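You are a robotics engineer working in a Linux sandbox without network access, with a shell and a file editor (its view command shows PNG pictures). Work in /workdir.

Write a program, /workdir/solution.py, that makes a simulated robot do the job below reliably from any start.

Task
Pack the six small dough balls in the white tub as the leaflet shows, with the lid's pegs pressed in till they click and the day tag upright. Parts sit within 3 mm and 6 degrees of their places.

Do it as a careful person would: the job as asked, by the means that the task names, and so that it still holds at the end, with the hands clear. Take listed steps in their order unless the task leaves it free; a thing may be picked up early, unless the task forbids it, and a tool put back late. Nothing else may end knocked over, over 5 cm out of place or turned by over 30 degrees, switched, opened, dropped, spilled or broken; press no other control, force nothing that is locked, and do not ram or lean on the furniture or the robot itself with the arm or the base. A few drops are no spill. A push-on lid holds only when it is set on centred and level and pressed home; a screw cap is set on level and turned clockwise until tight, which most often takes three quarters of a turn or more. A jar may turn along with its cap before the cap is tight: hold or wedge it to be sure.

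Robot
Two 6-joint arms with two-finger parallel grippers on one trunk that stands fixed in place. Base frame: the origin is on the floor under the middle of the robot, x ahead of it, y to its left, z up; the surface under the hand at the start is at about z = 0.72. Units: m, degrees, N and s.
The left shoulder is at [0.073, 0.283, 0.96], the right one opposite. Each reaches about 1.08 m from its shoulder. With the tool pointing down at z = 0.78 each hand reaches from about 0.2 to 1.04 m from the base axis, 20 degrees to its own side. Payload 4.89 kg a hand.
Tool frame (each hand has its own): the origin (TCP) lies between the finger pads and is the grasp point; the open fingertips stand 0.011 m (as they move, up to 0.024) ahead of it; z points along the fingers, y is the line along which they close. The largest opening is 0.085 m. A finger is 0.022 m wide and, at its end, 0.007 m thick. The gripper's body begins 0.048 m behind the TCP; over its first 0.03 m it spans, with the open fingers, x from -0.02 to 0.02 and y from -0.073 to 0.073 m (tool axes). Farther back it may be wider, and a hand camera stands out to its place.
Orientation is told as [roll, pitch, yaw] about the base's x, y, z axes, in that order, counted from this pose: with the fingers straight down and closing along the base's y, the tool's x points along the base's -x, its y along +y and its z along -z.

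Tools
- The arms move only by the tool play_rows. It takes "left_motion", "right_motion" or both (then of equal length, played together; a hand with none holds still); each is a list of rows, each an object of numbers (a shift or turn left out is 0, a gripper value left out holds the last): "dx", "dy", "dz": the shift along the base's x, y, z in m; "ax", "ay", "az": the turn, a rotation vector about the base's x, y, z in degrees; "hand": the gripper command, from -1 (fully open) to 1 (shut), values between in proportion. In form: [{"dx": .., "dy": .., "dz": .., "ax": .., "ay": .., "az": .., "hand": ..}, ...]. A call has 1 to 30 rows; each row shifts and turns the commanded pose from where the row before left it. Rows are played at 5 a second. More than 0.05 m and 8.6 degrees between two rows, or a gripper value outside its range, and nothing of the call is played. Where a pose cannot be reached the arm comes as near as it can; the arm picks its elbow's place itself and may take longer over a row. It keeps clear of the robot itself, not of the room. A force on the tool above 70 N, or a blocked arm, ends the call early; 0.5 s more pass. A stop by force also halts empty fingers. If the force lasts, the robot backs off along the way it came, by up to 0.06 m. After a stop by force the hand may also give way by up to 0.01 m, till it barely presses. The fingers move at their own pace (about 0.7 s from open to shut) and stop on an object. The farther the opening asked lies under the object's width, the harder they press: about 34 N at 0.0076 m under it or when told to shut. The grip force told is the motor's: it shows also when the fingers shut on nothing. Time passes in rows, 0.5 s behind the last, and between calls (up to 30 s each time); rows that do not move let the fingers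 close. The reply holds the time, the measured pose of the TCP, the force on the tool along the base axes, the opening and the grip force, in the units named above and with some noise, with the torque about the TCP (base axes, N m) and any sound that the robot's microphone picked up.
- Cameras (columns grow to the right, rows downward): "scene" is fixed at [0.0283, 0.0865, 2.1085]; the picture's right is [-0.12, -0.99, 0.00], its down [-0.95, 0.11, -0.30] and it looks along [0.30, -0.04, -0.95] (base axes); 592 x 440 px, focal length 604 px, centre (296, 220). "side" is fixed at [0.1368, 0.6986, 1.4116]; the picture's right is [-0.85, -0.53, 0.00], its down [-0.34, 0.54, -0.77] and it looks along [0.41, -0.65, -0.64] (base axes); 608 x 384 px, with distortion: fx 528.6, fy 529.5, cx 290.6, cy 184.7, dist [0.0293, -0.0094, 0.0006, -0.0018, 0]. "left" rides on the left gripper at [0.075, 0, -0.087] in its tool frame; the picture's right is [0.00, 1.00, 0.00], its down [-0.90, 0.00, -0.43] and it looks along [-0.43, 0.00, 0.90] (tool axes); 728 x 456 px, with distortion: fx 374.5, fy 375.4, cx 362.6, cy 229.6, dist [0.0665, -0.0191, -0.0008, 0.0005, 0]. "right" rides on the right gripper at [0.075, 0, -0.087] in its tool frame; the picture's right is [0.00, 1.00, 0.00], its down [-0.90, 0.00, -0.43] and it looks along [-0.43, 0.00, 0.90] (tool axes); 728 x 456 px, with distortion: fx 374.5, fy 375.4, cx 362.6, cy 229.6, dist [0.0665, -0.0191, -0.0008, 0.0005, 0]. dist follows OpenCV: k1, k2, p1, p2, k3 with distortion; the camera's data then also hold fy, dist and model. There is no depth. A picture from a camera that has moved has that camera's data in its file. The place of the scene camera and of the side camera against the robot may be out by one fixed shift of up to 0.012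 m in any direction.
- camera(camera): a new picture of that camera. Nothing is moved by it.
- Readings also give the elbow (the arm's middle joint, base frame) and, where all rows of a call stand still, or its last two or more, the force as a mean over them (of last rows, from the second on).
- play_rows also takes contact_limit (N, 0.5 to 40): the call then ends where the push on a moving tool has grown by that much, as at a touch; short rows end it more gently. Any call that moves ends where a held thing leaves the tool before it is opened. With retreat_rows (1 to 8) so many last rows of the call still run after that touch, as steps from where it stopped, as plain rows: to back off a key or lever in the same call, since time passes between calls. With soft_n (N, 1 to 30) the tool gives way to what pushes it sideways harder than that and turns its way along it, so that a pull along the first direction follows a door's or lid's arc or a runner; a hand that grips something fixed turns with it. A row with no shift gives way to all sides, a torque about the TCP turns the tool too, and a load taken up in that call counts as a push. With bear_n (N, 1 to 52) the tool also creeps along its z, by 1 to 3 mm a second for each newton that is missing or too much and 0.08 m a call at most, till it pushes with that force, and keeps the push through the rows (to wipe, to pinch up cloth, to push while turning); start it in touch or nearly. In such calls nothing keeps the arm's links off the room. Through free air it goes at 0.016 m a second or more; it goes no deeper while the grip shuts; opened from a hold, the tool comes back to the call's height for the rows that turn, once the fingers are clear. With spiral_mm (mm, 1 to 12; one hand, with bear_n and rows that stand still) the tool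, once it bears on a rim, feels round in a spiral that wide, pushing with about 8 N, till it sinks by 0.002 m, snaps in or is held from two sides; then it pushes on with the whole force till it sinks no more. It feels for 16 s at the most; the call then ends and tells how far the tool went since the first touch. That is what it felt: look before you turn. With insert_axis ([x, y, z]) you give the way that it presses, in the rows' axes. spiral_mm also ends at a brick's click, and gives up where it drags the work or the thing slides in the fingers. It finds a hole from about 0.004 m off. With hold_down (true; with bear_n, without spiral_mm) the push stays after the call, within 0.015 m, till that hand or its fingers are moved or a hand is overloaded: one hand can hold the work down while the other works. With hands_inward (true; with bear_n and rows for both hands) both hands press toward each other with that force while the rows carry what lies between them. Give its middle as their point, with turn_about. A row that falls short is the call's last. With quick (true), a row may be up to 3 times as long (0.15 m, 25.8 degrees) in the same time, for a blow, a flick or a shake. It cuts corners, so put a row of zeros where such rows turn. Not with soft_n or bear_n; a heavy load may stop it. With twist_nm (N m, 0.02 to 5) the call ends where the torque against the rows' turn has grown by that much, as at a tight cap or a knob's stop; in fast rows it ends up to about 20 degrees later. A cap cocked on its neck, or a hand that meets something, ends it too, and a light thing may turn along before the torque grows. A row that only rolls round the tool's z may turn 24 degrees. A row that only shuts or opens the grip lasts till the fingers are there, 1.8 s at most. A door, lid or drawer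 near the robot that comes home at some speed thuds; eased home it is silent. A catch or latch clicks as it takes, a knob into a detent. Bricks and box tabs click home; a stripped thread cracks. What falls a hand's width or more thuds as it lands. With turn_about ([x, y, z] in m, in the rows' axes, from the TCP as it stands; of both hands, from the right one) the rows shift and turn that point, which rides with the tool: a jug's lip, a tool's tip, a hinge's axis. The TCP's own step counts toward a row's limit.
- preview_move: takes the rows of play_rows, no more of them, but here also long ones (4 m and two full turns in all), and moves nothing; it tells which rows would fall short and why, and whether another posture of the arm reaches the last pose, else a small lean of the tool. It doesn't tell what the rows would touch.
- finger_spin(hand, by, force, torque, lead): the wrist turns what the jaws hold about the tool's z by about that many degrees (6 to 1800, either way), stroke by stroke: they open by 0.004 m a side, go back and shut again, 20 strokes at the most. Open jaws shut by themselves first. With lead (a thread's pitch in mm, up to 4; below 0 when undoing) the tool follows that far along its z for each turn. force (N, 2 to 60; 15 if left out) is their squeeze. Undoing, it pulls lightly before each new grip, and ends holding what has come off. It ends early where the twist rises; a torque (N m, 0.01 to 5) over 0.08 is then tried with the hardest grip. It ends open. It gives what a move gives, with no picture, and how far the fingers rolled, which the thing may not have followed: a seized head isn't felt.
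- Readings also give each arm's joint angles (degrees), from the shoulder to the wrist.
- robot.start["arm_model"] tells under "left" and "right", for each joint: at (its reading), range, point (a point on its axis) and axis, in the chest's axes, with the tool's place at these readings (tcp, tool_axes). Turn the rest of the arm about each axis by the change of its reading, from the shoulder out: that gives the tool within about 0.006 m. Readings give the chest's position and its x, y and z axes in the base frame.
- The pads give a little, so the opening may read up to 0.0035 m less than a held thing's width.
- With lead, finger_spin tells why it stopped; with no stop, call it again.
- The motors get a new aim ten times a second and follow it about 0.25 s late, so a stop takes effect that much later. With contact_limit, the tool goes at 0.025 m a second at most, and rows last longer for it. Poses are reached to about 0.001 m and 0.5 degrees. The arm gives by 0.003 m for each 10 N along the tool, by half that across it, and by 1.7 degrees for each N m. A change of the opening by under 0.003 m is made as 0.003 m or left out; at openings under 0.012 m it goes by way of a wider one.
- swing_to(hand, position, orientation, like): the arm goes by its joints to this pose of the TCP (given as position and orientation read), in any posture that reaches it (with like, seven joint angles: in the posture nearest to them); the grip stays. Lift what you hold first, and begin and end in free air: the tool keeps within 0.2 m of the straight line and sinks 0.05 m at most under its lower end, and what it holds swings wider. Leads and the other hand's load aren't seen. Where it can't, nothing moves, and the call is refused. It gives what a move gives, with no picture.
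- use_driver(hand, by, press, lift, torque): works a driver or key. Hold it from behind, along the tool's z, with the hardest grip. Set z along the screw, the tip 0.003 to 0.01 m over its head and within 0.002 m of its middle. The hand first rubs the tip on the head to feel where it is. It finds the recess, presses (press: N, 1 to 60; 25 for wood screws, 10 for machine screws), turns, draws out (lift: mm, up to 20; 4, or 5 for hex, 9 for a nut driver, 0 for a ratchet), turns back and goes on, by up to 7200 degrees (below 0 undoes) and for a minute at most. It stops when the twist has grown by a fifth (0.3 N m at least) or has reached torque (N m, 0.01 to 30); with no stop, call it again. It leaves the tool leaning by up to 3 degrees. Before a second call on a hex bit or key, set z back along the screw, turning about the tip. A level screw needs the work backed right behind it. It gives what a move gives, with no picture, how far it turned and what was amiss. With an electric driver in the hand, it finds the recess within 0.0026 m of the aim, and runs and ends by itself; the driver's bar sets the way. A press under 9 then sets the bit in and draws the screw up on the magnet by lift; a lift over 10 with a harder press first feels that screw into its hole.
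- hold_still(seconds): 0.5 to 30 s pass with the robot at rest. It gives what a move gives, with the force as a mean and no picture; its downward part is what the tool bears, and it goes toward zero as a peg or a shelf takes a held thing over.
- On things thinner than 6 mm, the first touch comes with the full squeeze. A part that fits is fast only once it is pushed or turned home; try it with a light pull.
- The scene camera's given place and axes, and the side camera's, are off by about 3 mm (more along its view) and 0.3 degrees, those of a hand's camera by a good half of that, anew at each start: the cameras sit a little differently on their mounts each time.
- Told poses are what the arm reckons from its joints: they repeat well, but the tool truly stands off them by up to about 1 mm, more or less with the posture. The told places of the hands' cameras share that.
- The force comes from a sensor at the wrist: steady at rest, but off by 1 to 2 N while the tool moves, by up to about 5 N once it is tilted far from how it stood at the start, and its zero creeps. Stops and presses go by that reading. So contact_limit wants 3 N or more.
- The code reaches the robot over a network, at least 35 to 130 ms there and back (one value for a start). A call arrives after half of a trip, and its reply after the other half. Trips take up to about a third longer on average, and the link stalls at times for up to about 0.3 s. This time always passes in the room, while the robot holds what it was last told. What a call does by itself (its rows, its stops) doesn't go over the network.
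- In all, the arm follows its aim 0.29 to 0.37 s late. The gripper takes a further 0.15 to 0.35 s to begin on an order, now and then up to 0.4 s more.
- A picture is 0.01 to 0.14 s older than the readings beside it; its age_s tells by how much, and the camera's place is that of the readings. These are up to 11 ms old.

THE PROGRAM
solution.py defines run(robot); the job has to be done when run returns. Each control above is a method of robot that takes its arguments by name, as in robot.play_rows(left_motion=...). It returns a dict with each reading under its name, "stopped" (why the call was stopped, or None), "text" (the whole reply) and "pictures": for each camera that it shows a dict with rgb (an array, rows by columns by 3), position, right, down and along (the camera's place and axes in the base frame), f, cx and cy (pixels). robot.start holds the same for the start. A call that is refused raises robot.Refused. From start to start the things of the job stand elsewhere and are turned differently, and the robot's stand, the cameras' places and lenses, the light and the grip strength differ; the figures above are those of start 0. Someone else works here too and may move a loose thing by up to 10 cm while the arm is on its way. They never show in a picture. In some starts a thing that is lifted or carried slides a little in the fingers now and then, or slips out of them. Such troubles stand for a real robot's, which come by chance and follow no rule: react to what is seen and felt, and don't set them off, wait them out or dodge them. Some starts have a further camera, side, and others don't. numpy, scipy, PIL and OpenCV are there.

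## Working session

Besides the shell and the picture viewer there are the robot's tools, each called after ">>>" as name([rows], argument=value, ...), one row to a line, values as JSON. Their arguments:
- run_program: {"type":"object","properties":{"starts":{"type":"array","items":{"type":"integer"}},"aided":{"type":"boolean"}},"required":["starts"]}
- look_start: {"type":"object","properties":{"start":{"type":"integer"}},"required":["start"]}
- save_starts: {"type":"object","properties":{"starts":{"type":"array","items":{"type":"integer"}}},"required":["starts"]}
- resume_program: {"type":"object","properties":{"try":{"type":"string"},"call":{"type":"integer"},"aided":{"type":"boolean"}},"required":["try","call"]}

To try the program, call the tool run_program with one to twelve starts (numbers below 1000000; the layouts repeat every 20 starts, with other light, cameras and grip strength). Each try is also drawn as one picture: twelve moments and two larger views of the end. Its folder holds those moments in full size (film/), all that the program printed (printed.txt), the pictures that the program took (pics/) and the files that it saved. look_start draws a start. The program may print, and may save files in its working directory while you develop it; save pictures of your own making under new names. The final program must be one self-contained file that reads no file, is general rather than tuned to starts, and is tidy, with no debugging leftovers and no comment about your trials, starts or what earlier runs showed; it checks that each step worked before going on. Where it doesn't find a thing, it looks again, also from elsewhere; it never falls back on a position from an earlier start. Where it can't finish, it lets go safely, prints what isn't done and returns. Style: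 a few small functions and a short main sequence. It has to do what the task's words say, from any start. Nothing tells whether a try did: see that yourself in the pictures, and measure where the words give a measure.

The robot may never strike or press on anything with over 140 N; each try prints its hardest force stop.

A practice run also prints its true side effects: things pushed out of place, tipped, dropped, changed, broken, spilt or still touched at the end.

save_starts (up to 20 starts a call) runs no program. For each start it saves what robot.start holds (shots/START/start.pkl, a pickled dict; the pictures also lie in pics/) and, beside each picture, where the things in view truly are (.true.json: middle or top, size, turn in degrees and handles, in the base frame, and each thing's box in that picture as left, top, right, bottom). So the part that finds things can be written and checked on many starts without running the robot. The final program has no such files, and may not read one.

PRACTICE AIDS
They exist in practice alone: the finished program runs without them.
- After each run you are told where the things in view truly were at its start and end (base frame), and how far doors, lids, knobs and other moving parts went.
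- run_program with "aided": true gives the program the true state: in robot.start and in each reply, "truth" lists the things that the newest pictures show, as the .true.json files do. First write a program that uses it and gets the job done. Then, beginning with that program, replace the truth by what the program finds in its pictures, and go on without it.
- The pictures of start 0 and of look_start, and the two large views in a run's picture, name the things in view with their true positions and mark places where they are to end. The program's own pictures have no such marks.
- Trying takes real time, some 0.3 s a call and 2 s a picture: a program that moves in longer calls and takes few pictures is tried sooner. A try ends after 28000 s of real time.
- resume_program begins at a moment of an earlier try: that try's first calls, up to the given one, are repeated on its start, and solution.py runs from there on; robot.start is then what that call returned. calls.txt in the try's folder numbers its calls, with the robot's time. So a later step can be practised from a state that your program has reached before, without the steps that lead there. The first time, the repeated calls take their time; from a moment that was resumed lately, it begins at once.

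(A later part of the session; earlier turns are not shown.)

```bash
cd /workdir; sed -n 330,650p src/4_job.py
```

```text
        a, b = inv(held @ twin), grip.hand
        tips, cameras = (norm((a - b) @ point) for point in ((0, 0, -24, 1), (-75, 0, 87, 1)))
        if tips > min(44, 0.33 * size.max()) and cameras > 90 and -0.75 < a[:3, 2] @ b[:3, 2] < 0.55:
            up, side = (way / norm(way) for way in (a[:3, 2] + b[:3, 2], (a[:3, 2] - b[:3, 2]) * giver.sign))
            between = pose()
            between[:3, :3] = np.cross(side, up), side, up
            for yaw in (0, -30, 30):
                T = pose(max(job.tub[0, 3] - 60, 470), 0, TABLE + 150, yaw) @ between @ pose(*-centre)
                ways.append((giver.strain(T @ a) + taker.strain(T @ b) + grip.risk + abs(yaw) / 2, T, T @ a, grip))
    return sorted(ways, key=lambda way: way[0])


def seat_for(job, part, place, grip, heights):
    """The strain at the part's place, and that place, turned so that it suits the working arm and this grip."""
    def strain(seat):
        hand = job.tub @ seat @ grip.hand
        return job.arm.strain(hand) + 500 * (part is not DOUGH_BALL and clearance(heights, hand, grip.loose) < 0)

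    return min(((strain(place @ twin), place @ twin) for twin in twins(part.shape)), key=lambda s: s[0])


def ways_to_count(job, part, T):
    """The poses in which a part at T may be taken to be, each with its risk. A ball need not be taken level."""
    shape = part.shape
    if shape is BALL:
        return [(pose(*middle(BALL, T), yaw) @ pose(yaw=45, pitch=lean) @ pose(0, 0, -17, -45), 3 * abs(lean))
                for yaw in range(0, 360, 15) for lean in (0, 7, 15)]
    if not shape.period:
        T = T @ pose(yaw=np.degrees(np.arctan2(-T[2, 0], T[2, 1]))) if tilt_of(T) > 10 else pose(*T[:3, 3])
    return [(T @ twin, 0) for twin in twins(shape, 15)]


def plan(job, part, T, place):
    """Choose an arm and a grip. Returns the grip, the part's pose as it counts it, and the hand's later yaw."""
    heights = job.heights()
    roomy = cv2.dilate(heights, np.ones((9, 9), np.uint8))
    for arm in job.arms_for(T):
        job.use(arm)
        options = []
        for grip, (P, risk) in itertools.product(part.grips + part.pickups, ways_to_count(job, part, T)):
            hand = P @ grip.hand
            if tilt_of(hand) > 50 or clearance(heights, hand, grip.wide, grip.width) < -0.8:
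                continue
            if any(grip is g for g in part.grips):
                strain, seat = seat_for(job, part, place, grip, heights)
                then = job.tub @ seat @ grip.hand
            else:
                strain, _, then, _ = [*handovers(job, part, inv(grip.hand), arm), (500, None, hand, None)][0]
            strain += arm.strain(hand) + risk + grip.risk + 30 * (clearance(roomy, hand, grip.wide, grip.width) < -0.8)
            options.append((strain, grip, P, [hand @ pose(z=50), hand, then]))
        log("  options", arm.side, len(options), *[f"{o[0]:.0f}{six(o[1].hand, 0)}" for o in sorted(options, key=lambda o: o[0])[:2]])  #D
        for strain, grip, P, poses in sorted(options, key=lambda option: option[0])[:40]:
            if strain < 500 and arm.reaches(poses):
                return grip, P, yaw_of(poses[2])
    raise NoRoom


# ---------------------------------------------------------------- handling

def clear_of_all(job, hand):
    """The working hand's pose, raised or lowered so that its load passes over the tub."""
    shape, place = job.cover
    lowest = put(hand @ job.arm.load.held, np.vstack(job.arm.load.part.shape.solids))[:, 2].min()
    return raised(hand, put(job.tub @ place, np.vstack(shape.solids))[:, 2].max() + 20 - lowest)


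def release(arm):
    """Let the load go, and draw the hand back."""
    opening, arm.load = arm.load.grip.loose, None
    arm.grip(opening)
    arm.go(arm.pose @ pose(z=45), step=10)


def lift(job, tare):
    """Raise the load clear of the tub. If something heavier comes up with it, put it back."""
    arm, start = job.arm, job.arm.pose
    arm.go(raised(start, 20), step=8)
    log("    weight", round(arm.weight() - tare, 1), arm.load.part.shape.name)  #D
    if arm.weight() - tare > arm.load.part.weight + 2.2:
        arm.move(raised(start, -5), step=3, contact_limit=10)
        release(arm)
        raise Failed("it is stuck")
    arm.go(clear_of_all(job, arm.pose), step=15)


def pick(job, part, T, grip):
    """Take the part up, after a last look from just above it."""
    arm, shape = job.arm, as_seen(part, T)
    arm.travel(T @ grip.hand @ pose(z=50))
    arm.grip(85)
    view = arm.look()
    job.prepare([view], shape)
    rec("last", [view], shape, T, grip.hand)  #D
    seen = fit([view], shape, T, (Y, YAW) if bounds(shape)[1][0] > 100 else (X, Y), 9, grip.hand)
    log("  last look", six(inv(T @ grip.hand) @ seen @ grip.hand), round(match(view, shape, seen), 2), round(filled(view, shape, seen), 2), truth(shape, seen))  #D
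    if filled(view, shape, seen) < 0.5:
        raise Failed("it is not where it was")
    hand = seen @ grip.hand
    arm.grip(grip.wide)
    tare = arm.weight()
    end = hand @ pose(z=-0.7 - grip.deeper)
    arm.feel([hand @ pose(z=22), end], min(part.touch, 5))
    if arm.distance_to(end) > grip.deeper + 3.5:
        job.fixtures += [put(arm.pose, solid[solid[:, 2] < 0]) for solid in gripper(grip.wide)[::3]]
        raise Failed("something is in the fingers' way")
    for opening in range(grip.tight, max(grip.tight - 13, -1), -3):
        arm.grip(opening)
        if arm.reading("grip_force") > 1:
            break
    log("  gripped", arm.opening, round(arm.gap, 1), arm.reading("grip_force"), arm.reading("force")); grasped(arm)  #D
    offset = numbers(inv(hand) @ arm.pose)
    arm.load = Load(part, grip, inv(grip.hand @ pose(offset[X], 0, offset[Z])), seen)
    arm.check_hold()
    lift(job, tare)


def measure_load(job, side_view, doubt):
    """Measure the load's pose in the working hand afresh, and take it if it is off by more than the doubt."""
    arm, (part, _, held, _) = job.arm, job.arm.load
    views = [arm.look(at_load=True), side_view]
    hand, shape, pads = views[0].hand, part.shape, inv(held) @ pose(z=-15)
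    job.prepare(views[:1], shape)
    side = put(inv(hand), side_view.T[:3, 3])[1]
    side_view.hide([solid for solid in gripper(arm.gap) if solid[:, 1].mean() * side > 0], hand, margin=3)
    rec("slide", views, shape, hand, held)  #D
    guesses = [moved(hand @ held, (Z, PITCH), by, pads) for by in itertools.product((0, -10), (0, -12, 12))]
    value, seen = ranked(views[1:], shape, [fit(views[1:], shape, T, (X, Z, PITCH), 12, pads) for T in guesses])[0]
    seen = fit(views, shape, seen, (X, Z, PITCH), 2.5, pads)
    log("  in hand", round(difference(shape, seen, hand @ held), 1), (inv(hand) @ np.r_[middle(shape, seen) - middle(shape, hand @ held), 0])[:3].round(1), numbers(inv(hand) @ seen @ inv(held))[4].round(1), round(value, 2), inhand(arm, shape, held))  #D
    if value > 0.4 and difference(shape, seen, hand @ held) > doubt:
        arm.load = arm.load._replace(held=inv(hand) @ seen)


def check_slide(job):
    """Show the load to the other hand's camera, which looks at it level, to see whether it has slid."""
    arm, other = job.arm, job.other
    arm.travel(pose(*job.tub[:2, 3], TABLE + 180, 0, numbers(arm.pose)[PITCH]))
    point = middle(arm.load.part.shape, arm.pose @ arm.load.held)
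    beside = pose(*point, -90 * other.sign) @ pose(-150, 0, 54, 0, -65)
    if other.reaches([beside]):
        other.grip(85)
        other.travel(beside)
        view = other.look()
        other.go(other.home)
        measure_load(job, view, 2)


def hand_over(job):
    """Pass the load to the other hand, which takes it so that it can put it in its place."""
    giver, taker = job.arm, job.other
    part, _, held, origin = giver.load
    for _, T, hand, grip in handovers(job, part, held, giver)[:8]:
        if giver.reaches([hand]):
            giver.travel(hand)
            if taker.reaches([T @ grip.hand @ pose(z=70), T @ grip.hand]):
                break
    else:
        raise Failed("the hands can't meet")
    taker.travel(T @ grip.hand @ pose(z=70))
    taker.grip(85)
    measure_load(job, taker.look(), 0)
    T = giver.pose @ giver.load.held @ inv(hand @ held) @ T
    taker.grip(grip.wide + 4)
    taker.feel([T @ grip.hand @ pose(z=25), T @ grip.hand], 5)
    if taker.distance_to(T @ grip.hand) > 3.5:
        raise Failed("the other hand can't get at it")
    taker.grip(grip.tight)
    if not taker.holds():
        raise Failed("the other hand has missed it")
    taker.load = Load(part, grip, inv(grip.hand), pose(*middle(part.shape, origin)[:2], TABLE, yaw_of(T)))
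    release(giver)
    giver.go(giver.pose @ pose(z=20))
    job.use(taker)


def put_in(job, place):
    """Carry the load to its place, lower it in and let go. Tells whether it clicked."""
    arm, (part, grip, _, _) = job.arm, job.arm.load
    _, seat = seat_for(job, part, place, grip, job.heights())
    for attempt in range(3):
        practice_drop(job, clear_of_all(job, job.tub @ seat @ part.way[0] @ inv(arm.load.held)))  #D
        arm.go(clear_of_all(job, job.tub @ seat @ part.way[0] @ inv(arm.load.held)))
        if attempt or part is not TUB_LID and match(arm.look(), job.cover[0], job.tub @ job.cover[1]) < 0.3:
            check_tub(job, yaw_of(arm.pose))
        home, *way = [job.tub @ seat @ T @ inv(arm.load.held) for T in (pose(), *part.way)]
        arm.go(clear_of_all(job, way[0]))
        tare = arm.weight()
        arm.feel(way, part.touch)
        clicked = arm.press(part.push)
        log("    depth", (arm.pose - home)[:3, 3].round(1), clicked)  #D
        if clicked or -3.3 < (arm.pose - home)[2, 3] < part.caught:
            release(arm)
            return clicked
        lift(job, tare)
        check_slide(job)
    raise Failed("it doesn't go in")


def coax(job, T, place):
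    """Nudge a ball to the middle of its cell, with a light pinch along each diagonal."""
    arm = job.arm
    check_tub(job, 0)
    hands = [job.tub @ place @ pose(yaw=yaw) for yaw in (45, 135)]
    for off, hand in sorted(((abs(put(inv(H), middle(BALL, T))[1]), H) for H in hands), key=lambda c: -c[0]):
        height, pinch = (np.interp(off, (0, 3, 6, 12), by) for by in ((36, 42, 46, 50), (46, 44, 41, 36)))
        arm.grip(53)
        arm.go(raised(hand, 80))
        arm.feel([raised(hand, 70), raised(hand, height)], 3)
        arm.grip(pinch)
        log("    coax", round(off, 1), arm.reading("grip_force"), arm.reading("force"))  #D
        arm.grip(53)
        arm.go(raised(hand, 80), step=10)


def let_go(job):
    """Set down what a hand still holds where it was taken from, and draw the hands back."""
    for arm in sorted(job.arms, key=lambda arm: bool(arm.load)):
        if arm.load and arm.holds():
            job.use(arm)
            down = arm.load.origin @ inv(arm.load.held)
            arm.move(*route(arm.pose, raised(down, 30)))
            arm.move(down, step=1.8, contact_limit=4)
            job.loose.append((arm.load.part, arm.load.origin))
        arm.load = None
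        if apart(arm.pose, arm.home) > 10:
            arm.grip(min(max(arm.opening, arm.gap + 8), 85))
            arm.move(arm.pose @ pose(z=50), step=15)


def sits(part, T, place):
    """Whether a part's pose is that of its place. All but the balls are held sideways once they are down."""
    shift = middle(part.shape, T - place) @ place[:3, :3]
    off = norm(shift * (1 if part is DOUGH_BALL else (0.3, 0.7, 1.1)))
    turn = min(norm(turn_of(inv(place @ twin) @ T)) for twin in twins(part.shape)) if part.shape.period else abs(wrap(tilt_of(T), 180))
    log("  SITS?", (put(inv(place), middle(part.shape, T)) - bounds(part.shape)[0]).round(1), round(turn, 1)) if off < 20 else None  #D
    return off < 2.6 and turn < 6


def bring(job, part, T, place):
    """Move a part from its pose T to its place. Returns the pose in which it is then seen, if it is."""
    if part is DOUGH_BALL and apart(T, job.tub @ place) < 35 and middle(BALL, T)[2] < TABLE + 38:
        coax(job, T, place)
    else:
        grip, T, yaw = plan(job, part, T, place)
        check_tub(job, yaw)
        pick(job, part, T, grip)
        if not any(grip is g for g in part.grips):
            hand_over(job)
        if put_in(job, place):
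            return job.tub @ place
    return inspect(job, part, job.tub @ place)


def look_again(job, part):
    """After a mishap: empty the hands, and see afresh where the tub and the part are."""
    spot = job.arm.pose[:2, 3]
    job.ball_fell |= part is DOUGH_BALL
    let_go(job)
    find_tub(job, job.tub[:2, 3])
    survey(job, part, spot)
    return find(job, part)


def do_step(job):
    """Bring the next part to its place, and see that it sits there."""
    part = job.todo[0][0]
    T = find(job, part)
    for _ in range(9):
        free = [number for number, (p, _) in enumerate(job.todo) if p is part]
        number = min(free, key=lambda n: min(norm(middle(part.shape, job.tub @ job.todo[n][1] - T)[:2]), 35))
        place = job.todo[number][1]
        if sits(part, T, job.tub @ place):
            job.seated.append(job.todo.pop(number))
            if part is TUB_LID:
                job.cover = as_seen(part), place
            return
        try:
            if (T := bring(job, part, T, place)) is None:
                raise Failed("it is not in its place")
        except NoRoom:
            log("NOROOM", six(T, 0))  #D
            job.loose.append((part, T))
            T = find(job, part)
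        except Failed as trouble:
            print(f"{part.shape.name}: {trouble}; looking again")
            log("FAILED", trouble, six(job.arm.pose, 0), job.arm.reply["clock"], since(job.arm))  #D
            T = look_again(job, part)
    raise Failed(f"the {part.shape.name} doesn't get to its place")


def recheck_balls(job):
    """A ball that fell may have pushed others aside: have them all seen to once more."""
    balls = [step for step in job.seated if step[0] is DOUGH_BALL]
    job.seated = [step for step in job.seated if step[0] is not DOUGH_BALL]
    job.todo[:0] = balls
    job.loose[:0] = [(part, job.tub @ place) for part, place in balls]
    job.ball_fell = False


def run(robot):
    job = Job(robot)
    try:
        find_tub(job)
        for arm in (job.other, job.arm):
            calibrate_camera(job, arm)
        while job.todo:
            if job.ball_fell and job.todo[0][0] is TUB_LID:
                recheck_balls(job)
            log("STEP", job.todo[0][0].shape.name, job.arm.reply["clock"]); keep(job)  #D
            do_step(job)
        print("The tub is packed.")
    except (Failed, robot.Refused) as trouble:
        print(f"Stopped: {trouble}. Not in place:", ", ".join(part.shape.name for part, _ in job.todo))
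        let_go(job)
    for arm in job.arms:
        arm.park()
```

```bash
cd /workdir; cat src/2_vision.py; cat dev/off.py dev/resume.py dev/ed.py build.sh; ls dev runs
```

```text
# ---------------------------------------------------------------- seeing

def hull(flat):
    return cv2.convexHull(flat.astype(np.float32), returnPoints=False).ravel()


def camera_pose(picture):
    T = np.eye(4)
    T[:3, :3] = Rotation.from_matrix(np.c_[picture["right"], picture["down"], picture["along"]]).as_matrix()
    T[:3, 3] = np.array(picture["position"]) * 1000
    return T


class View:
    """A picture and its camera. fix corrects the camera's told pose, gains its colour cast.

    blind marks the pixels that are left out, own those of them that the camera's own hand covers.
    """

    def __init__(self, picture, fix=np.eye(4), gains=1):
        self.rgb = np.minimum(np.array(picture["rgb"], float, order="C") * gains, 255).round().astype(np.uint8)
        self.told = camera_pose(picture)
        self.T = self.told @ fix
        self.f = np.array([picture["f"], picture.get("fy", picture["f"])])
        self.centre = np.array([picture["cx"], picture["cy"]]) - 0.5
        self.dist = picture.get("dist", np.zeros(5))
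        self.blind = self.own = np.zeros(self.rgb.shape[:2], np.uint8)
        self.hsv = cv2.cvtColor(cv2.GaussianBlur(self.rgb, (0, 0), 0.7), cv2.COLOR_RGB2HSV).astype(int)
        self.images = {}
        self.heights = None

    def flat(self, points, T=None):
        """Where points would show without the lens, at unit focal length."""
        T = self.T if T is None else T
        local = (points - T[:3, 3]) @ T[:3, :3]
        return local[..., :2] / np.maximum(local[..., 2:], 1)

    def project(self, points, T=None):
        x, y = np.moveaxis(self.flat(points, T), -1, 0)
        k1, k2, p1, p2 = self.dist[:4]
        r2 = np.minimum(x * x + y * y, 2)
        gain = 1 + k1 * r2 + k2 * r2 * r2
        return np.stack([x * gain + 2 * p1 * x * y + p2 * (r2 + 2 * x * x),
                         y * gain + 2 * p2 * x * y + p1 * (r2 + 2 * y * y)], -1) * self.f + self.centre

    def hide(self, solids, T, margin=4):
        """Leave out the pixels that these solids cover."""
        mask = np.zeros_like(self.blind)
        for solid in solids:
            points = put(T, solid)
            points = points[hull(self.flat(points))]
            rim = np.linspace(points, np.roll(points, -1, 0), 8, axis=1).reshape(-1, 3)
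            cv2.fillPoly(mask, [self.project(rim).round().astype(np.int32)], 1)
        self.blind = self.blind | cv2.dilate(mask, np.ones((2 * margin + 1,) * 2, np.uint8))

    def at(self, image, pixels):
        index = np.clip(pixels.round(), 0, np.array(image.shape[1::-1]) - 1).astype(int)
        return image[index[..., 1], index[..., 0]]

    def shows(self, pixels):
        inside = ((pixels > 3) & (pixels < np.array(self.blind.shape[::-1]) - 4)).all(-1)
        return inside & (self.at(self.blind, pixels) == 0)

    def sees(self, points):
        """Which points are in the picture and not behind anything that is known to stand on the table."""
        seen = self.shows(self.project(points))
        if self.heights is not None:
            rays = self.T[:3, 3] - points
            rays = points[:, None] + np.arange(1.5, 56, 1.5)[:, None] * (rays / rays[:, 2:])[:, None]
            seen &= (above(self.heights, rays) > 0).all(1)
        return seen

    def mix(self, colour):
        """A picture in which the colour is bright and edges keep their true places."""
        return self.rgb.astype(np.float32) @ np.float32(colour.weights)

    def mask(self, colour):
        """Which pixels have the colour, in light or shade."""
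        hue, saturation, value = np.moveaxis(self.hsv, -1, 0)
        least = colour.saturation[0] * np.minimum((262 - value) / 25 if colour.pale else 1, 1)
        return ((abs(wrap(hue - colour.hue[0], 180)) <= colour.hue[1]) & (value > 35)
                & (saturation >= least) & (saturation <= colour.saturation[1]))

    def image(self, colour, fine=False):
        """The mix (fine) or the mask (from 0 to 1), smoothed."""
        if (colour, fine) not in self.images:
            image = self.mix(colour) if fine else self.mask(colour).astype(np.float32)
            self.images[colour, fine] = cv2.GaussianBlur(image, (0, 0), 0.7)
        return self.images[colour, fine]

    def coloured(self, colour, pixels):
        return self.at(self.image(colour), pixels) > 0.5

    def lined(self, colour, points, ways):
        """Which points of an outline have the colour on their inner side."""
        depths = np.array([1.5, 3, 5, 10, 16, 24][:6 if colour.pale else 3])
        return self.coloured(colour, self.project(points) - depths[:, None, None] * ways).any(0)


def outline(view, shape, T):
    """Points along the part's outline (own frame), their outward ways in the picture, and which show."""
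    points, ways, bodies = [], [], []
    for number, solid in enumerate([*shape.solids, *shape.holes]):
        flat = view.flat(put(T, solid)) * view.f
        corners = hull(flat)
        solid, flat = solid[corners], flat[corners]
        side = np.roll(flat, -1, 0) - flat
        length = np.maximum(norm(side, axis=1), 1e-6)
        way = np.c_[side[:, 1], -side[:, 0]] / length[:, None]
        ends = np.cumsum(length)
        steps = np.linspace(0, ends[-1], int(np.clip(ends[-1] / 2.5, 16, 600)), endpoint=False)
        i = np.searchsorted(ends, steps, side="right")
        share = ((ends[i] - steps) / length[i])[:, None]
        points.append(solid[i] * share + np.roll(solid, -1, 0)[i] * (1 - share))
        ways.append(way[i] if number < len(shape.solids) else -way[i])
        if number < len(shape.solids):
            bodies.append((way, (way * flat).sum(1)))
    outer = sum(len(p) for p in points[:len(bodies)])
    points, ways = np.vstack(points), np.vstack(ways)
    beside = view.flat(put(T, points)) * view.f + 1.5 * ways
    keep = ~np.any([(beside @ way.T < offset).all(1) for way, offset in bodies], axis=0)
    keep[outer:] = True
    keep &= points[:, 2] > shape.sunk
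    return points[keep], ways[keep], view.sees(put(T, points[keep]))


Edges = namedtuple("Edges", "points ways pixels weight offset")


def edges(view, shape, T, reach, fine):
    """The picture's edges within reach (pixels) of the part's outline; where there is none, the weight is 0."""
    points, ways, shown = outline(view, shape, T)
    points, ways = points[shown], ways[shown]
    pixels = view.project(put(T, points))
    steps = np.arange(-reach - 1.5, reach + 1.6, 0.5)
    lines = pixels[:, None] + steps[:, None] * ways[:, None]
    profile = map_coordinates(view.image(shape.colour, fine), [lines[..., 1], lines[..., 0]], order=1, mode="nearest")
    drop, steps = (profile[:, :-4] - profile[:, 4:]) * view.shows(lines)[:, 2:-2], steps[2:-2]
    k = np.clip((drop * (1 - 0.4 * (steps / reach) ** 2)).argmax(1), 1, len(steps) - 2)
    before, peak, after = (drop[np.arange(len(k)), k + d] for d in (-1, 0, 1))
    offset = steps[k] + np.clip(0.25 * (before - after) / np.minimum(before - 2 * peak + after, -1e-3), -0.5, 0.5)
    weight = np.minimum(peak / (0.1 * view.at(view.hsv, pixels)[:, 2] + 2 if fine else 0.6), 1)
    weight *= (weight > 0.3) & (peak >= np.maximum(before, after)) & (np.minimum(before, after) > 0)
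    return Edges(points, ways, pixels + offset[:, None] * ways, weight, offset)


def misfit(view, found, T, camera=None):
    return found.weight * ((view.project(put(T, found.points), camera) - found.pixels) * found.ways).sum(1)


def moved(T, free, by, frame=np.eye(4)):
    """T shifted and turned in the free directions of a frame that is given in T's own."""
    change = np.zeros(6)
    change[list(free)] = by
    return T @ frame @ pose(*change) @ inv(frame)


def fit(views, shape, T, free=None, reach=10, frame=np.eye(4)):
    """Lay the part's outline on the edges in the pictures."""
    free = free or ((X, Y, YAW) if shape.period else (X, Y))
    for r in [r for r in (24, 16, 12, 9, 6, 4, 2.5, 2) if r <= reach]:
        found = [edges(view, shape, T, r, r < 3 or shape.colour.pale) for view in views]

        def residuals(by):
            trial = moved(T, free, by, frame)
            return np.concatenate([misfit(v, f, trial) for v, f in zip(views, found)] + [0.1 * by] * 50)

        best = least_squares(residuals, np.zeros(len(free)), loss="cauchy", f_scale=r / 3, max_nfev=20)
        T = moved(T, free, best.x, frame)
    return T


def match(view, shape, T):
    """From 0 to 1: how well the outline lies on edges with the part's colour inside, on its worst side."""
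    centre, sides = put(T, shape.solids[0].mean(0)), []
    slack = 1.2 + 0.6 * view.f[0] / norm(centre - view.T[:3, 3])
    found = [edges(view, shape, T, np.ceil(slack + 1), fine) for fine in (True, shape.colour is WHITE)]
    points, ways = found[0][:2]
    good = np.max([f.weight * (abs(f.offset) < slack) for f in found], 0) * view.lined(shape.colour, put(T, points), ways)
    glare = view.at(view.rgb, found[0].pixels - 3 * ways).min(1) > 235
    good = np.maximum(good, 0.45 * glare * shape.colour.pale)
    for axis in np.delete(T[:3, :3].T, abs(T[2, :3]).argmax(), 0):
        way = view.project(centre + axis) - view.project(centre)
        facing = [np.maximum(ways @ w / norm(w), 0) ** 4 for w in (way, -way)]
        sides += [share @ good / share.sum() for share in facing if share.sum() > 1.5] or [0]
    return float(min(sides) + np.mean(sides)) / 2 if outline(view, shape, T)[2].mean() > 0.25 else 0.0


def score(views, shape, T):
    """The match in the two pictures that show the part best."""
    return np.mean(sorted(match(view, shape, T) for view in views)[-2:])


def filled(view, shape, T):
    """The share of the part's outline that has its colour inside."""
    points, ways, shown = outline(view, shape, T)
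    return (view.lined(shape.colour, put(T, points[shown]), ways[shown]).sum() + 1) / (shown.sum() + 1)


def likely_places(view, shape, rest, count):
    """Poses, turned and shifted from the pose rest, where the part's plan stands out in the picture."""
    cell, places = 2.0, []
    solids = [put(rest, s) for s in shape.solids]
    level = solids[0][:, 2].mean()
    grid = np.stack(np.meshgrid(np.arange(130, 960, cell), np.arange(-600, 600, cell), [level], indexing="ij"), -1)[:, :, 0]
    pixels = view.project(grid).astype(np.float32)
    if shape.colour is WHITE:
        image = np.log(view.image(WHITE, fine=True) + 20)
        image = np.tanh(6 * (image - cv2.GaussianBlur(image, (0, 0), 3)))
    else:
        image = view.image(shape.colour)
    image = cv2.remap(image * (1 - view.blind), pixels[..., 0], pixels[..., 1], cv2.INTER_LINEAR)
    radius = max(norm(s[:, :2], axis=1).max() for s in solids)
    half = int(radius / cell) + 8
    round_ = not shape.period and rest[2, 2] > 0.9
    best, yaws = np.full(image.shape, -1.0), np.zeros(image.shape)
    for yaw in [0] if round_ else np.arange(-180, 0 if shape.period else 180, min(15, 300 / radius)):
        plan = np.zeros((2 * half + 1,) * 2, np.uint8)
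        for solid in solids:
            flat = put(pose(yaw=yaw), solid)[:, 1::-1] / cell + half
            cv2.fillConvexPoly(plan, (flat[hull(flat)] * 16).astype(np.int32), 1, shift=4)
        band = np.ones((5, 5), np.uint8)
        inner = plan - cv2.erode(plan, band)
        outer = cv2.dilate(plan, band, iterations=1 if shape.colour is WHITE else 3) - plan
        score = cv2.filter2D(image, -1, inner / inner.sum() - outer / outer.sum())
        yaws[score > best], best = yaw, np.maximum(score, best)
    while len(places) < count and best.max() > 0.2:
        i, j = np.unravel_index(best.argmax(), best.shape)
        places.append(pose(*grid[i, j, :2], 0, yaws[i, j]) @ rest)
        best[norm(grid - grid[i, j], axis=-1) < 22] = 0
    return places


def likely_poses(views, shape, spot, count):
    """Poses near a spot, lying any way, in which the part covers its colour in all the pictures."""
    random = np.random.default_rng(0)
    centre, size = bounds(shape)
    images = []
    for view in views:
        mask = view.mask(shape.colour).astype(np.uint8)
        broad = np.ones((int(1.5 * np.median(size) * view.f[0] / (view.T[2, 3] - TABLE - 50)),) * 2, np.uint8)
        other = view.blind | cv2.dilate(cv2.erode(mask, broad), broad, iterations=2) & mask
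        images.append(cv2.GaussianBlur((2.0 * mask - 1) * (1 - other), (0, 0), 1))

    def colour_at(points):
        pixels = [view.project(points) for view in views]
        return np.array([view.at(image, p) * view.shows(p) for view, image, p in zip(views, images, pixels)])

    corners = [solid[random.integers(len(solid), size=(2, 30))] for solid in shape.solids]
    body = 0.94 * (np.vstack([a + (b - a) * random.random((30, 1)) for a, b in corners]) - centre)

    def worth(trials, spread):
        turns = Rotation.from_euler("ZYX", trials[:, 3:], degrees=True).as_matrix()
        points = trials[:, None, :3] + body @ turns.transpose(0, 2, 1)
        rays = np.array([((view.T[:3, 3] - trials[:, :3])[:, None] @ turns)[:, 0] for view in views])
        area = abs(rays) @ (size.min() / size) * 300 ** 2 / norm(rays, axis=-1) ** 3
        cover = colour_at(points).mean(-1)
        return (cover * (spread + area * (cover > 0))).mean(0) - 0.1 * np.maximum(TABLE - points[..., 2].min(1), 0)

    space = random.uniform((-190, -190, 0), (190, 190, 90), (200000, 3)) + (*spot, TABLE)
    seen = colour_at(space)
    space = space[(seen.min(0) > -0.3) & (seen.sum(0) > 1.2) & (above(views[0].heights, space) > -5)]
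    if not len(space):
        return []
    trials = np.c_[random.choice(space, 8000), random.uniform((-90, -30, -180), (90, 30, 180), (8000, 3))]
    for spread in np.geomspace(1, 0.1, 14):
        trials = trials[np.argsort(-worth(trials, spread))]
        niches = np.c_[trials[:, :2] // 20, trials[:, 5] // 90]
        best = trials[np.sort(np.unique(niches, axis=0, return_index=True)[1])[:int(count + 60 * spread)]]
        scale = spread * np.r_[[size.max() / 20 + 3] * 3, 6, 6, 25] * random.random((30, len(best), 1))
        trials = np.vstack([best, *(best + scale * random.normal(size=scale.shape))])
    return [pose(*b) @ pose(*-centre) for b in best[:count]]


def right_way_up(views, shape, T):
    """The pose, turned in the part's plane so that its marks lie where its colour is seen to be lacking."""
    if shape.marks is None:
        return T

    def lacking(P):
        marks = put(P, shape.marks)
        return sum((view.sees(marks) & ~view.coloured(shape.colour, view.project(marks))).sum() for view in views)

    centre, size = bounds(shape)
    turns = range(0, 360, 90 if size[0] < size[2] else 180)
    return max((moved(T, [PITCH], [by], pose(*centre)) for by in turns), key=lacking)


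def calibrate(views, shape, T):
    """The hand camera's true seat (as a fix) and the part's pose, from views from several sides."""
    fix = np.eye(4)
    poses = [fit([view], shape, T, reach=16) for view in views]
    for _ in range(2):
        found = [edges(view, shape, P, 2.5, True) for view, P in zip(views, poses)]

        def residuals(by):
            fix, P = pose(*by[:6]), moved(T, (X, Y, YAW), by[6:])
            return np.concatenate([misfit(v, f, P, v.told @ fix) for v, f in zip(views, found)]
                                  + [by[:6] * (0.05, 0.05, 0.05, 0.5, 0.5, 0.5)] * 20)

        best = least_squares(residuals, np.zeros(9), loss="soft_l1", f_scale=0.4).x
        fix, T = pose(*best[:6]), moved(T, (X, Y, YAW), best[6:])
        for view in views:
            view.T = view.told @ fix
        poses = [T] * len(views)
    return fix, T


def white_gains(views, T):
    """The gains that make the inside of the tub white."""
    floor = put(T, np.array(list(itertools.product(range(-100, 101, 5), range(-65, 66, 5), [4]))))
    colours = np.vstack([v.at(v.rgb, pixels[v.shows(pixels)]) for v in views for pixels in [v.project(floor)]])
    colours = colours[(colours.max(1) <= max(245, colours.max(1).min())) & (colours.min(1) > 0)]
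    white = np.median(colours / colours.mean(1, keepdims=True), 0)
    return white.max() / white


import glob,json,pickle,sys,os,zlib,warnings
warnings.simplefilter("ignore")
SRC=os.environ.get("SRC","/workdir/src")
for f in sorted(glob.glob(SRC+'/[1-4]_*.py')): exec("\n".join(l for l in open(f).read().split("\n") if not l.endswith("#D")))
np.set_printoptions(suppress=True,precision=2,linewidth=200,legacy="1.25")
SH={s.name:s for s in (TUB,LONG,SHORT,BALL,LID,PEG,TAG)}
def six(T,n=1): return "["+" ".join(f"{a:g}" for a in numbers(T).round(n)+0.0)+"]"
def pic(f):
    p=json.load(open(f[:-4]+'.json')); p['rgb']=cv2.imread(f)[:,:,::-1]; return p
def records(run,kinds=None):
    files=[f for f in sorted(glob.glob(f'/workdir/runs/{run}/pics/*_*.png'),key=lambda f:int(os.path.basename(f).split('_')[0])) if ('left' in f or 'right' in f) and not os.path.basename(f).startswith('000')]
    def fat(a):
        if isinstance(a,list): return [fat(b) for b in a]
        if isinstance(a,tuple) and len(a) and isinstance(a[0],str) and a[0]=='view':
            d=a[1]; f=files[d['meta']['n']-1]
            v=View(pic(f),np.eye(4),d['meta']['gains']); assert abs(v.told-d['told']).max()<.2,(f,)
            v.__dict__.update({k:x for k,x in d.items() if k not in('blind','heights','own')}); v.file=f
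            v.blind=np.frombuffer(zlib.decompress(d['blind']),np.uint8).reshape(v.rgb.shape[:2]).copy()
            v.own=np.frombuffer(zlib.decompress(d['own']),np.uint8).reshape(v.rgb.shape[:2]).copy() if 'own' in d else v.blind
            v.heights=None if d['heights'] is None else np.frombuffer(zlib.decompress(d['heights']),np.float32).reshape(1300,1800)
            return v
        if isinstance(a,tuple) and len(a) and isinstance(a[0],str) and a[0]=='shape': return SH[a[1]] if a[2]==SH[a[1]].sunk else SH[a[1]]._replace(sunk=a[2])
        return a
    with open(f'/workdir/runs/{run}/rec.pkl','rb') as fh:
        while True:
            try: kind,args=pickle.load(fh)
            except EOFError: return
            if kinds is None or kind in kinds: yield kind,fat(args)
def true_of(views,shape,T):
    c=middle(shape,T); key={"tub":"dough tub"}.get(shape.name,shape.name)
    ts=[t for v in views for t in v.meta['truth'] if key in t['name']]
    return min(ts,key=lambda t:norm(np.array(t['centre'])*1000-c)) if ts else None
def err(views,shape,T):
    t=true_of(views,shape,T)
    return None if t is None else np.array(t['centre'])*1000-middle(shape,T)
def draw(v,items,sc=1.0,crop=None,label='',flip=True):
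    im=cv2.resize(v.rgb[:,:,::-1],None,fx=sc,fy=sc,interpolation=cv2.INTER_CUBIC)
    cs,_=cv2.findContours(cv2.resize(v.blind,None,fx=sc,fy=sc),cv2.RETR_LIST,cv2.CHAIN_APPROX_SIMPLE); cv2.drawContours(im,cs,-1,(255,0,255),1)
    allp=[]
    for k,(sh,T) in enumerate(items):
        P,n,shown=outline(v,sh,T); uv=(v.project(put(T,P[shown]))+.5)*sc; allp.append(uv)
        for u in uv: cv2.circle(im,tuple(u.astype(int)),1,[(0,0,255),(0,255,0),(0,255,255),(255,255,0)][k%4],-1)
    if crop:
        c=np.vstack(allp); c=(c.min(0)+c.max(0))/2 if len(c) else np.array(im.shape[1::-1])/2
        x,y=np.clip(c-np.array(crop)/2,0,np.maximum(np.array(im.shape[1::-1])-crop,0)).astype(int); im=im[y:y+crop[1],x:x+crop[0]]
    if flip and v.rgb.shape[1]==728: im=im[::-1,::-1]
    im=np.ascontiguousarray(im); cv2.putText(im,label,(4,14),0,.5,(0,0,0),3); cv2.putText(im,label,(4,14),0,.5,(0,255,255),1); return im
def tile(ims,W=1800,out='/workdir/pics/a.png'):
    rows=[[]]
    for i in ims:
        if sum(j.shape[1] for j in rows[-1])+i.shape[1]>W: rows.append([])
        rows[-1].append(i)
    o=[]
    for r in rows:
        h=max(i.shape[0] for i in r); R=np.hstack([np.pad(i,((0,h-i.shape[0]),(0,0),(0,0))) for i in r]); o.append(np.pad(R,((0,3),(0,W-R.shape[1]),(0,0))))
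    cv2.imwrite(out,np.vstack(o))
"""python dev/resume.py RUN STEP_INDEX [extra code]: builds a solution.py that goes on from that step; prints the call number."""
import sys,pickle,base64,glob
run,index=sys.argv[1],int(sys.argv[2]); states=[]
with open(f'/workdir/runs/{run}/states.pkl','rb') as f:
    while True:
        try: states.append(pickle.load(f))
        except EOFError: break
st=states[index]
calls=[l.split() for l in open(f'/workdir/runs/{run}/calls.txt')]
n=max(int(c[0]) for c in calls if float(c[1])<=st['clock']+0.051 and c[3]!='preview_move')
src="".join(open(f).read() for f in sorted(glob.glob('/workdir/src/[1-5]*.py')))
src=src.replace('''    job = Job(robot)
    try:
        find_tub(job)
        for arm in (job.other, job.arm):
            calibrate_camera(job, arm)
''','''    job = Job(Primed(robot))
    restore(job, STATE)
    try:
''')
src+=f"\nimport base64\nSTATE = pickle.loads(base64.b64decode({base64.b64encode(pickle.dumps(st))!r}))\n"+"\n".join(sys.argv[3:])+"\n"
open('/workdir/solution.py','w').write(src); print('call',n,'clock',st['clock'],'todo',[i for i,_ in st['todo']])
S,V,A,J,D=['/workdir/src/'+n for n in('1_shapes.py','2_vision.py','3_arm.py','4_job.py','5_debug.py')]
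def sub(f,a,b):
    s=open(f).read(); assert s.count(a)==1,(f,a,s.count(a)); open(f,'w').write(s.replace(a,b))
def func(f,name,new):
    import re
    s=open(f).read(); m=re.search(r'^def '+name+r'\(.*?(?=^\S|\Z)',s,re.S|re.M); assert m,name
    open(f,'w').write(s[:m.start()]+(new.strip('\n')+'\n\n\n' if new.strip() else '')+s[m.end():])
#!/bin/bash
cd /workdir
if [ "$1" = final ]; then cat src/[1-4]*.py | grep -v '#D$' > solution.py; else cat src/[1-5]*.py > solution.py; fi
python -m pyflakes solution.py 2>/dev/null || python -c "import ast;ast.parse(open('solution.py').read())"
wc -l solution.py
dev:
base.py
c1.pkl
c1.py
c2.py
c3.py
ed.py
geo.py
mont.py
off.py
probe1.py
probe2.py
probe3.py
probe4.py
probe5.py
probe6.py
resume.py
src_v1
src_v2
src_v3
t1.py
t2.py
t3.py
t4.py
t5.py
t6.py
t7.py
t8.py
t9.py
tools.py
u1.py
u2.py
u3.py
u4.py
u5.py
v0.py

runs:
002_start0
003_start0
004_start0
005_start0
006_start0
007_start1
007_start2
008_start9
009_start2
009_start9
010_start2
011_start10
011_start2
011_start6
011_start9
012_start9
013_start9
014_start9
015_start9
016_start9
017_start9
018_start9
019_start0
019_start5
020_start0
021_start0
021_start1
021_start10
021_start13
021_start2
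021_start4
021_start6
021_start9
022_start11
022_start12
022_start14
022_start15
022_start16
022_start17
022_start18
022_start29
022_start3
022_start33
022_start7
022_start8
```

```bash
cd /workdir; ./build.sh; cp -r src dev/src_v4; for s in 7 33 29 12 14 8 11; do echo "== $s"; grep -v "ranked\|  tub \|no reach" runs/022_start$s/log.txt | grep -n -A8 "PRACTICE" | tail -12 | cut -c1-200; done
```

```text
1337 solution.py
== 7
11:PRACTICE DROP long divider 1 [1 0 116 180 -3 0]
12-FAILED it is not between the fingers [616 -147 836 81 -3 0] 123.2 | since grasp 7.6 s 238 mm
13- SURVEY long divider [ 616. -147.]
14-  fallen:
15- SURVEY long divider [ 597. -451.]
16-  fallen:
17-  inspect long divider [771.4 -270.5 794.6 37.8 42.1 18.4] FREE 0.0 [0. 0.] | true-seen [-295.2  130.1  -84.6] tilt 90
18- SURVEY long divider [ 478. -133.]
19-  fallen:
== 33
11:PRACTICE DROP long divider 3 [0 0 116 180 -4 0]
12-FAILED it is not between the fingers [480 -97 836 85 -4 0] 127.1 | since grasp 7.6 s 229 mm
13- SURVEY long divider [480. -97.]
14-  fallen:
15- SURVEY long divider [ 424. -416.]
16-  fallen:
17-  inspect long divider [617.8 -255.9 820.9 -128.7 -36.7 146.5] FREE 222.0 [0.02 0.01] | true-seen [-251.1  174.6  -87.5] tilt 90
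18- SURVEY long divider [350. -86.]
19-  fallen:
== 29
11:PRACTICE DROP long divider 0 [0 0 116 -180 -4 0]
12-FAILED it is not between the fingers [455 -130 836 95 -4 0] 135.3 | since grasp 7.9 s 205 mm
13- SURVEY long divider [ 455. -130.]
14-  fallen:
15- SURVEY long divider [ 443. -314.]
16-  fallen:
17-  inspect long divider [353.8 -133.5 721.7 93.9 -0.1 -54.2] FREE 1.6 [0.94 0.93] | true-seen [-0.   0.5  0.3] tilt 54
18-  options right 0
19-  options left 0
== 12
11:PRACTICE DROP long divider 1 [0 0 116 180 -4 0]
12-FAILED it is not between the fingers [492 -6 836 86 -4 0] 130.0 | since grasp 7.9 s 203 mm
13- SURVEY long divider [492.  -6.]
14-  fallen:
15-  inspect long divider [616.2 -123.4 792.1 139 -35.7 12.8] FREE 12.5 [0.01 0.01] | true-seen [-245.   122.9  -73.6] tilt 53
16- SURVEY long divider [380.  11.]
17-  fallen:
18-  inspect long divider [395 -4.4 722 -86.9 0 53.1] FREE 0.6 [0.95 0.94] | true-seen [-0.4  1.2 -0.2] tilt 53
19-  options right 0
== 14
11:PRACTICE DROP long divider 1 [0 0 117 -180 -3 0]
12-FAILED it is not between the fingers [542 2 837 88 -3 0] 124.3 | since grasp 7.7 s 207 mm
13- SURVEY long divider [542.   2.]
14-  fallen:
15-  inspect long divider [660.4 27.5 812.4 14 36.6 91.6] FREE 7.3 [0.01 0.05] | true-seen [-233.2  -14.9  -82.1] tilt 121
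16- SURVEY long divider [411. -12.]
17-  fallen:
18-  inspect long divider [415.6 -3.6 738.6 -94.8 0.1 -120.8] FREE 2.0 [0.87 0.89] | true-seen [0.8 0.8 0.2] tilt 121
19-  options right 0
== 8
35:PRACTICE DROP short divider 7 [-36 -22 113 89 -5 0]
36-FAILED it is not between the fingers [570 -29 833 -6 -5 0] 231.2 | since grasp 9.1 s 286 mm
37- SURVEY short divider [570. -29.]
38-  fallen:
39-  inspect short divider [490.3 -21.7 723.7 -110.5 -0.5 83.9] FREE 1.7 [0.87 0.87] | true-seen [-0.5 -0.2 -0.5] tilt 82
40-  options right 0
41-  options left 0
42-NOROOM [490 -22 724 -110 0 84]
43-  inspect short divider [490.2 -21.6 723.6 -110.5 -0.7 83.6] FREE 0.2 [0.91 0.91] | true-seen [-0.4 -0.3 -0.5] tilt 82
== 11
18-  inspect long divider [606 -91.3 742.1 -99.3 -0.3 -93.4] FREE 0.3 [0.93 0.94] | true-seen [ 0.2  0.1 -1.1] tilt 90
19-  options right 60 130[90 18 17 180 0 90] 148[90 24 17 180 0 90]
--
50:PRACTICE DROP short divider 7 [-26 -51 114 75 -5 0]
51-FAILED it is not between the fingers [707 -24 834 -13 -5 0] 368.3 | since grasp 8.9 s 236 mm
52- SURVEY short divider [707. -24.]
53-  fallen:
54-  inspect short divider [662.2 -24.2 722 -89.3 0 57.7] FREE 1.0 [0.93 0.93] | true-seen [ 0.1  0.4 -0.1] tilt 58
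55-  options left 0
56-  options right 0
57-NOROOM [662 -24 722 -89 0 58]
58-  inspect short divider [662.6 -24.2 722.1 -89.1 0 58] FREE 0.5 [0.97 0.96] | true-seen [-0.2  0.5 -0.1] tilt 58
```

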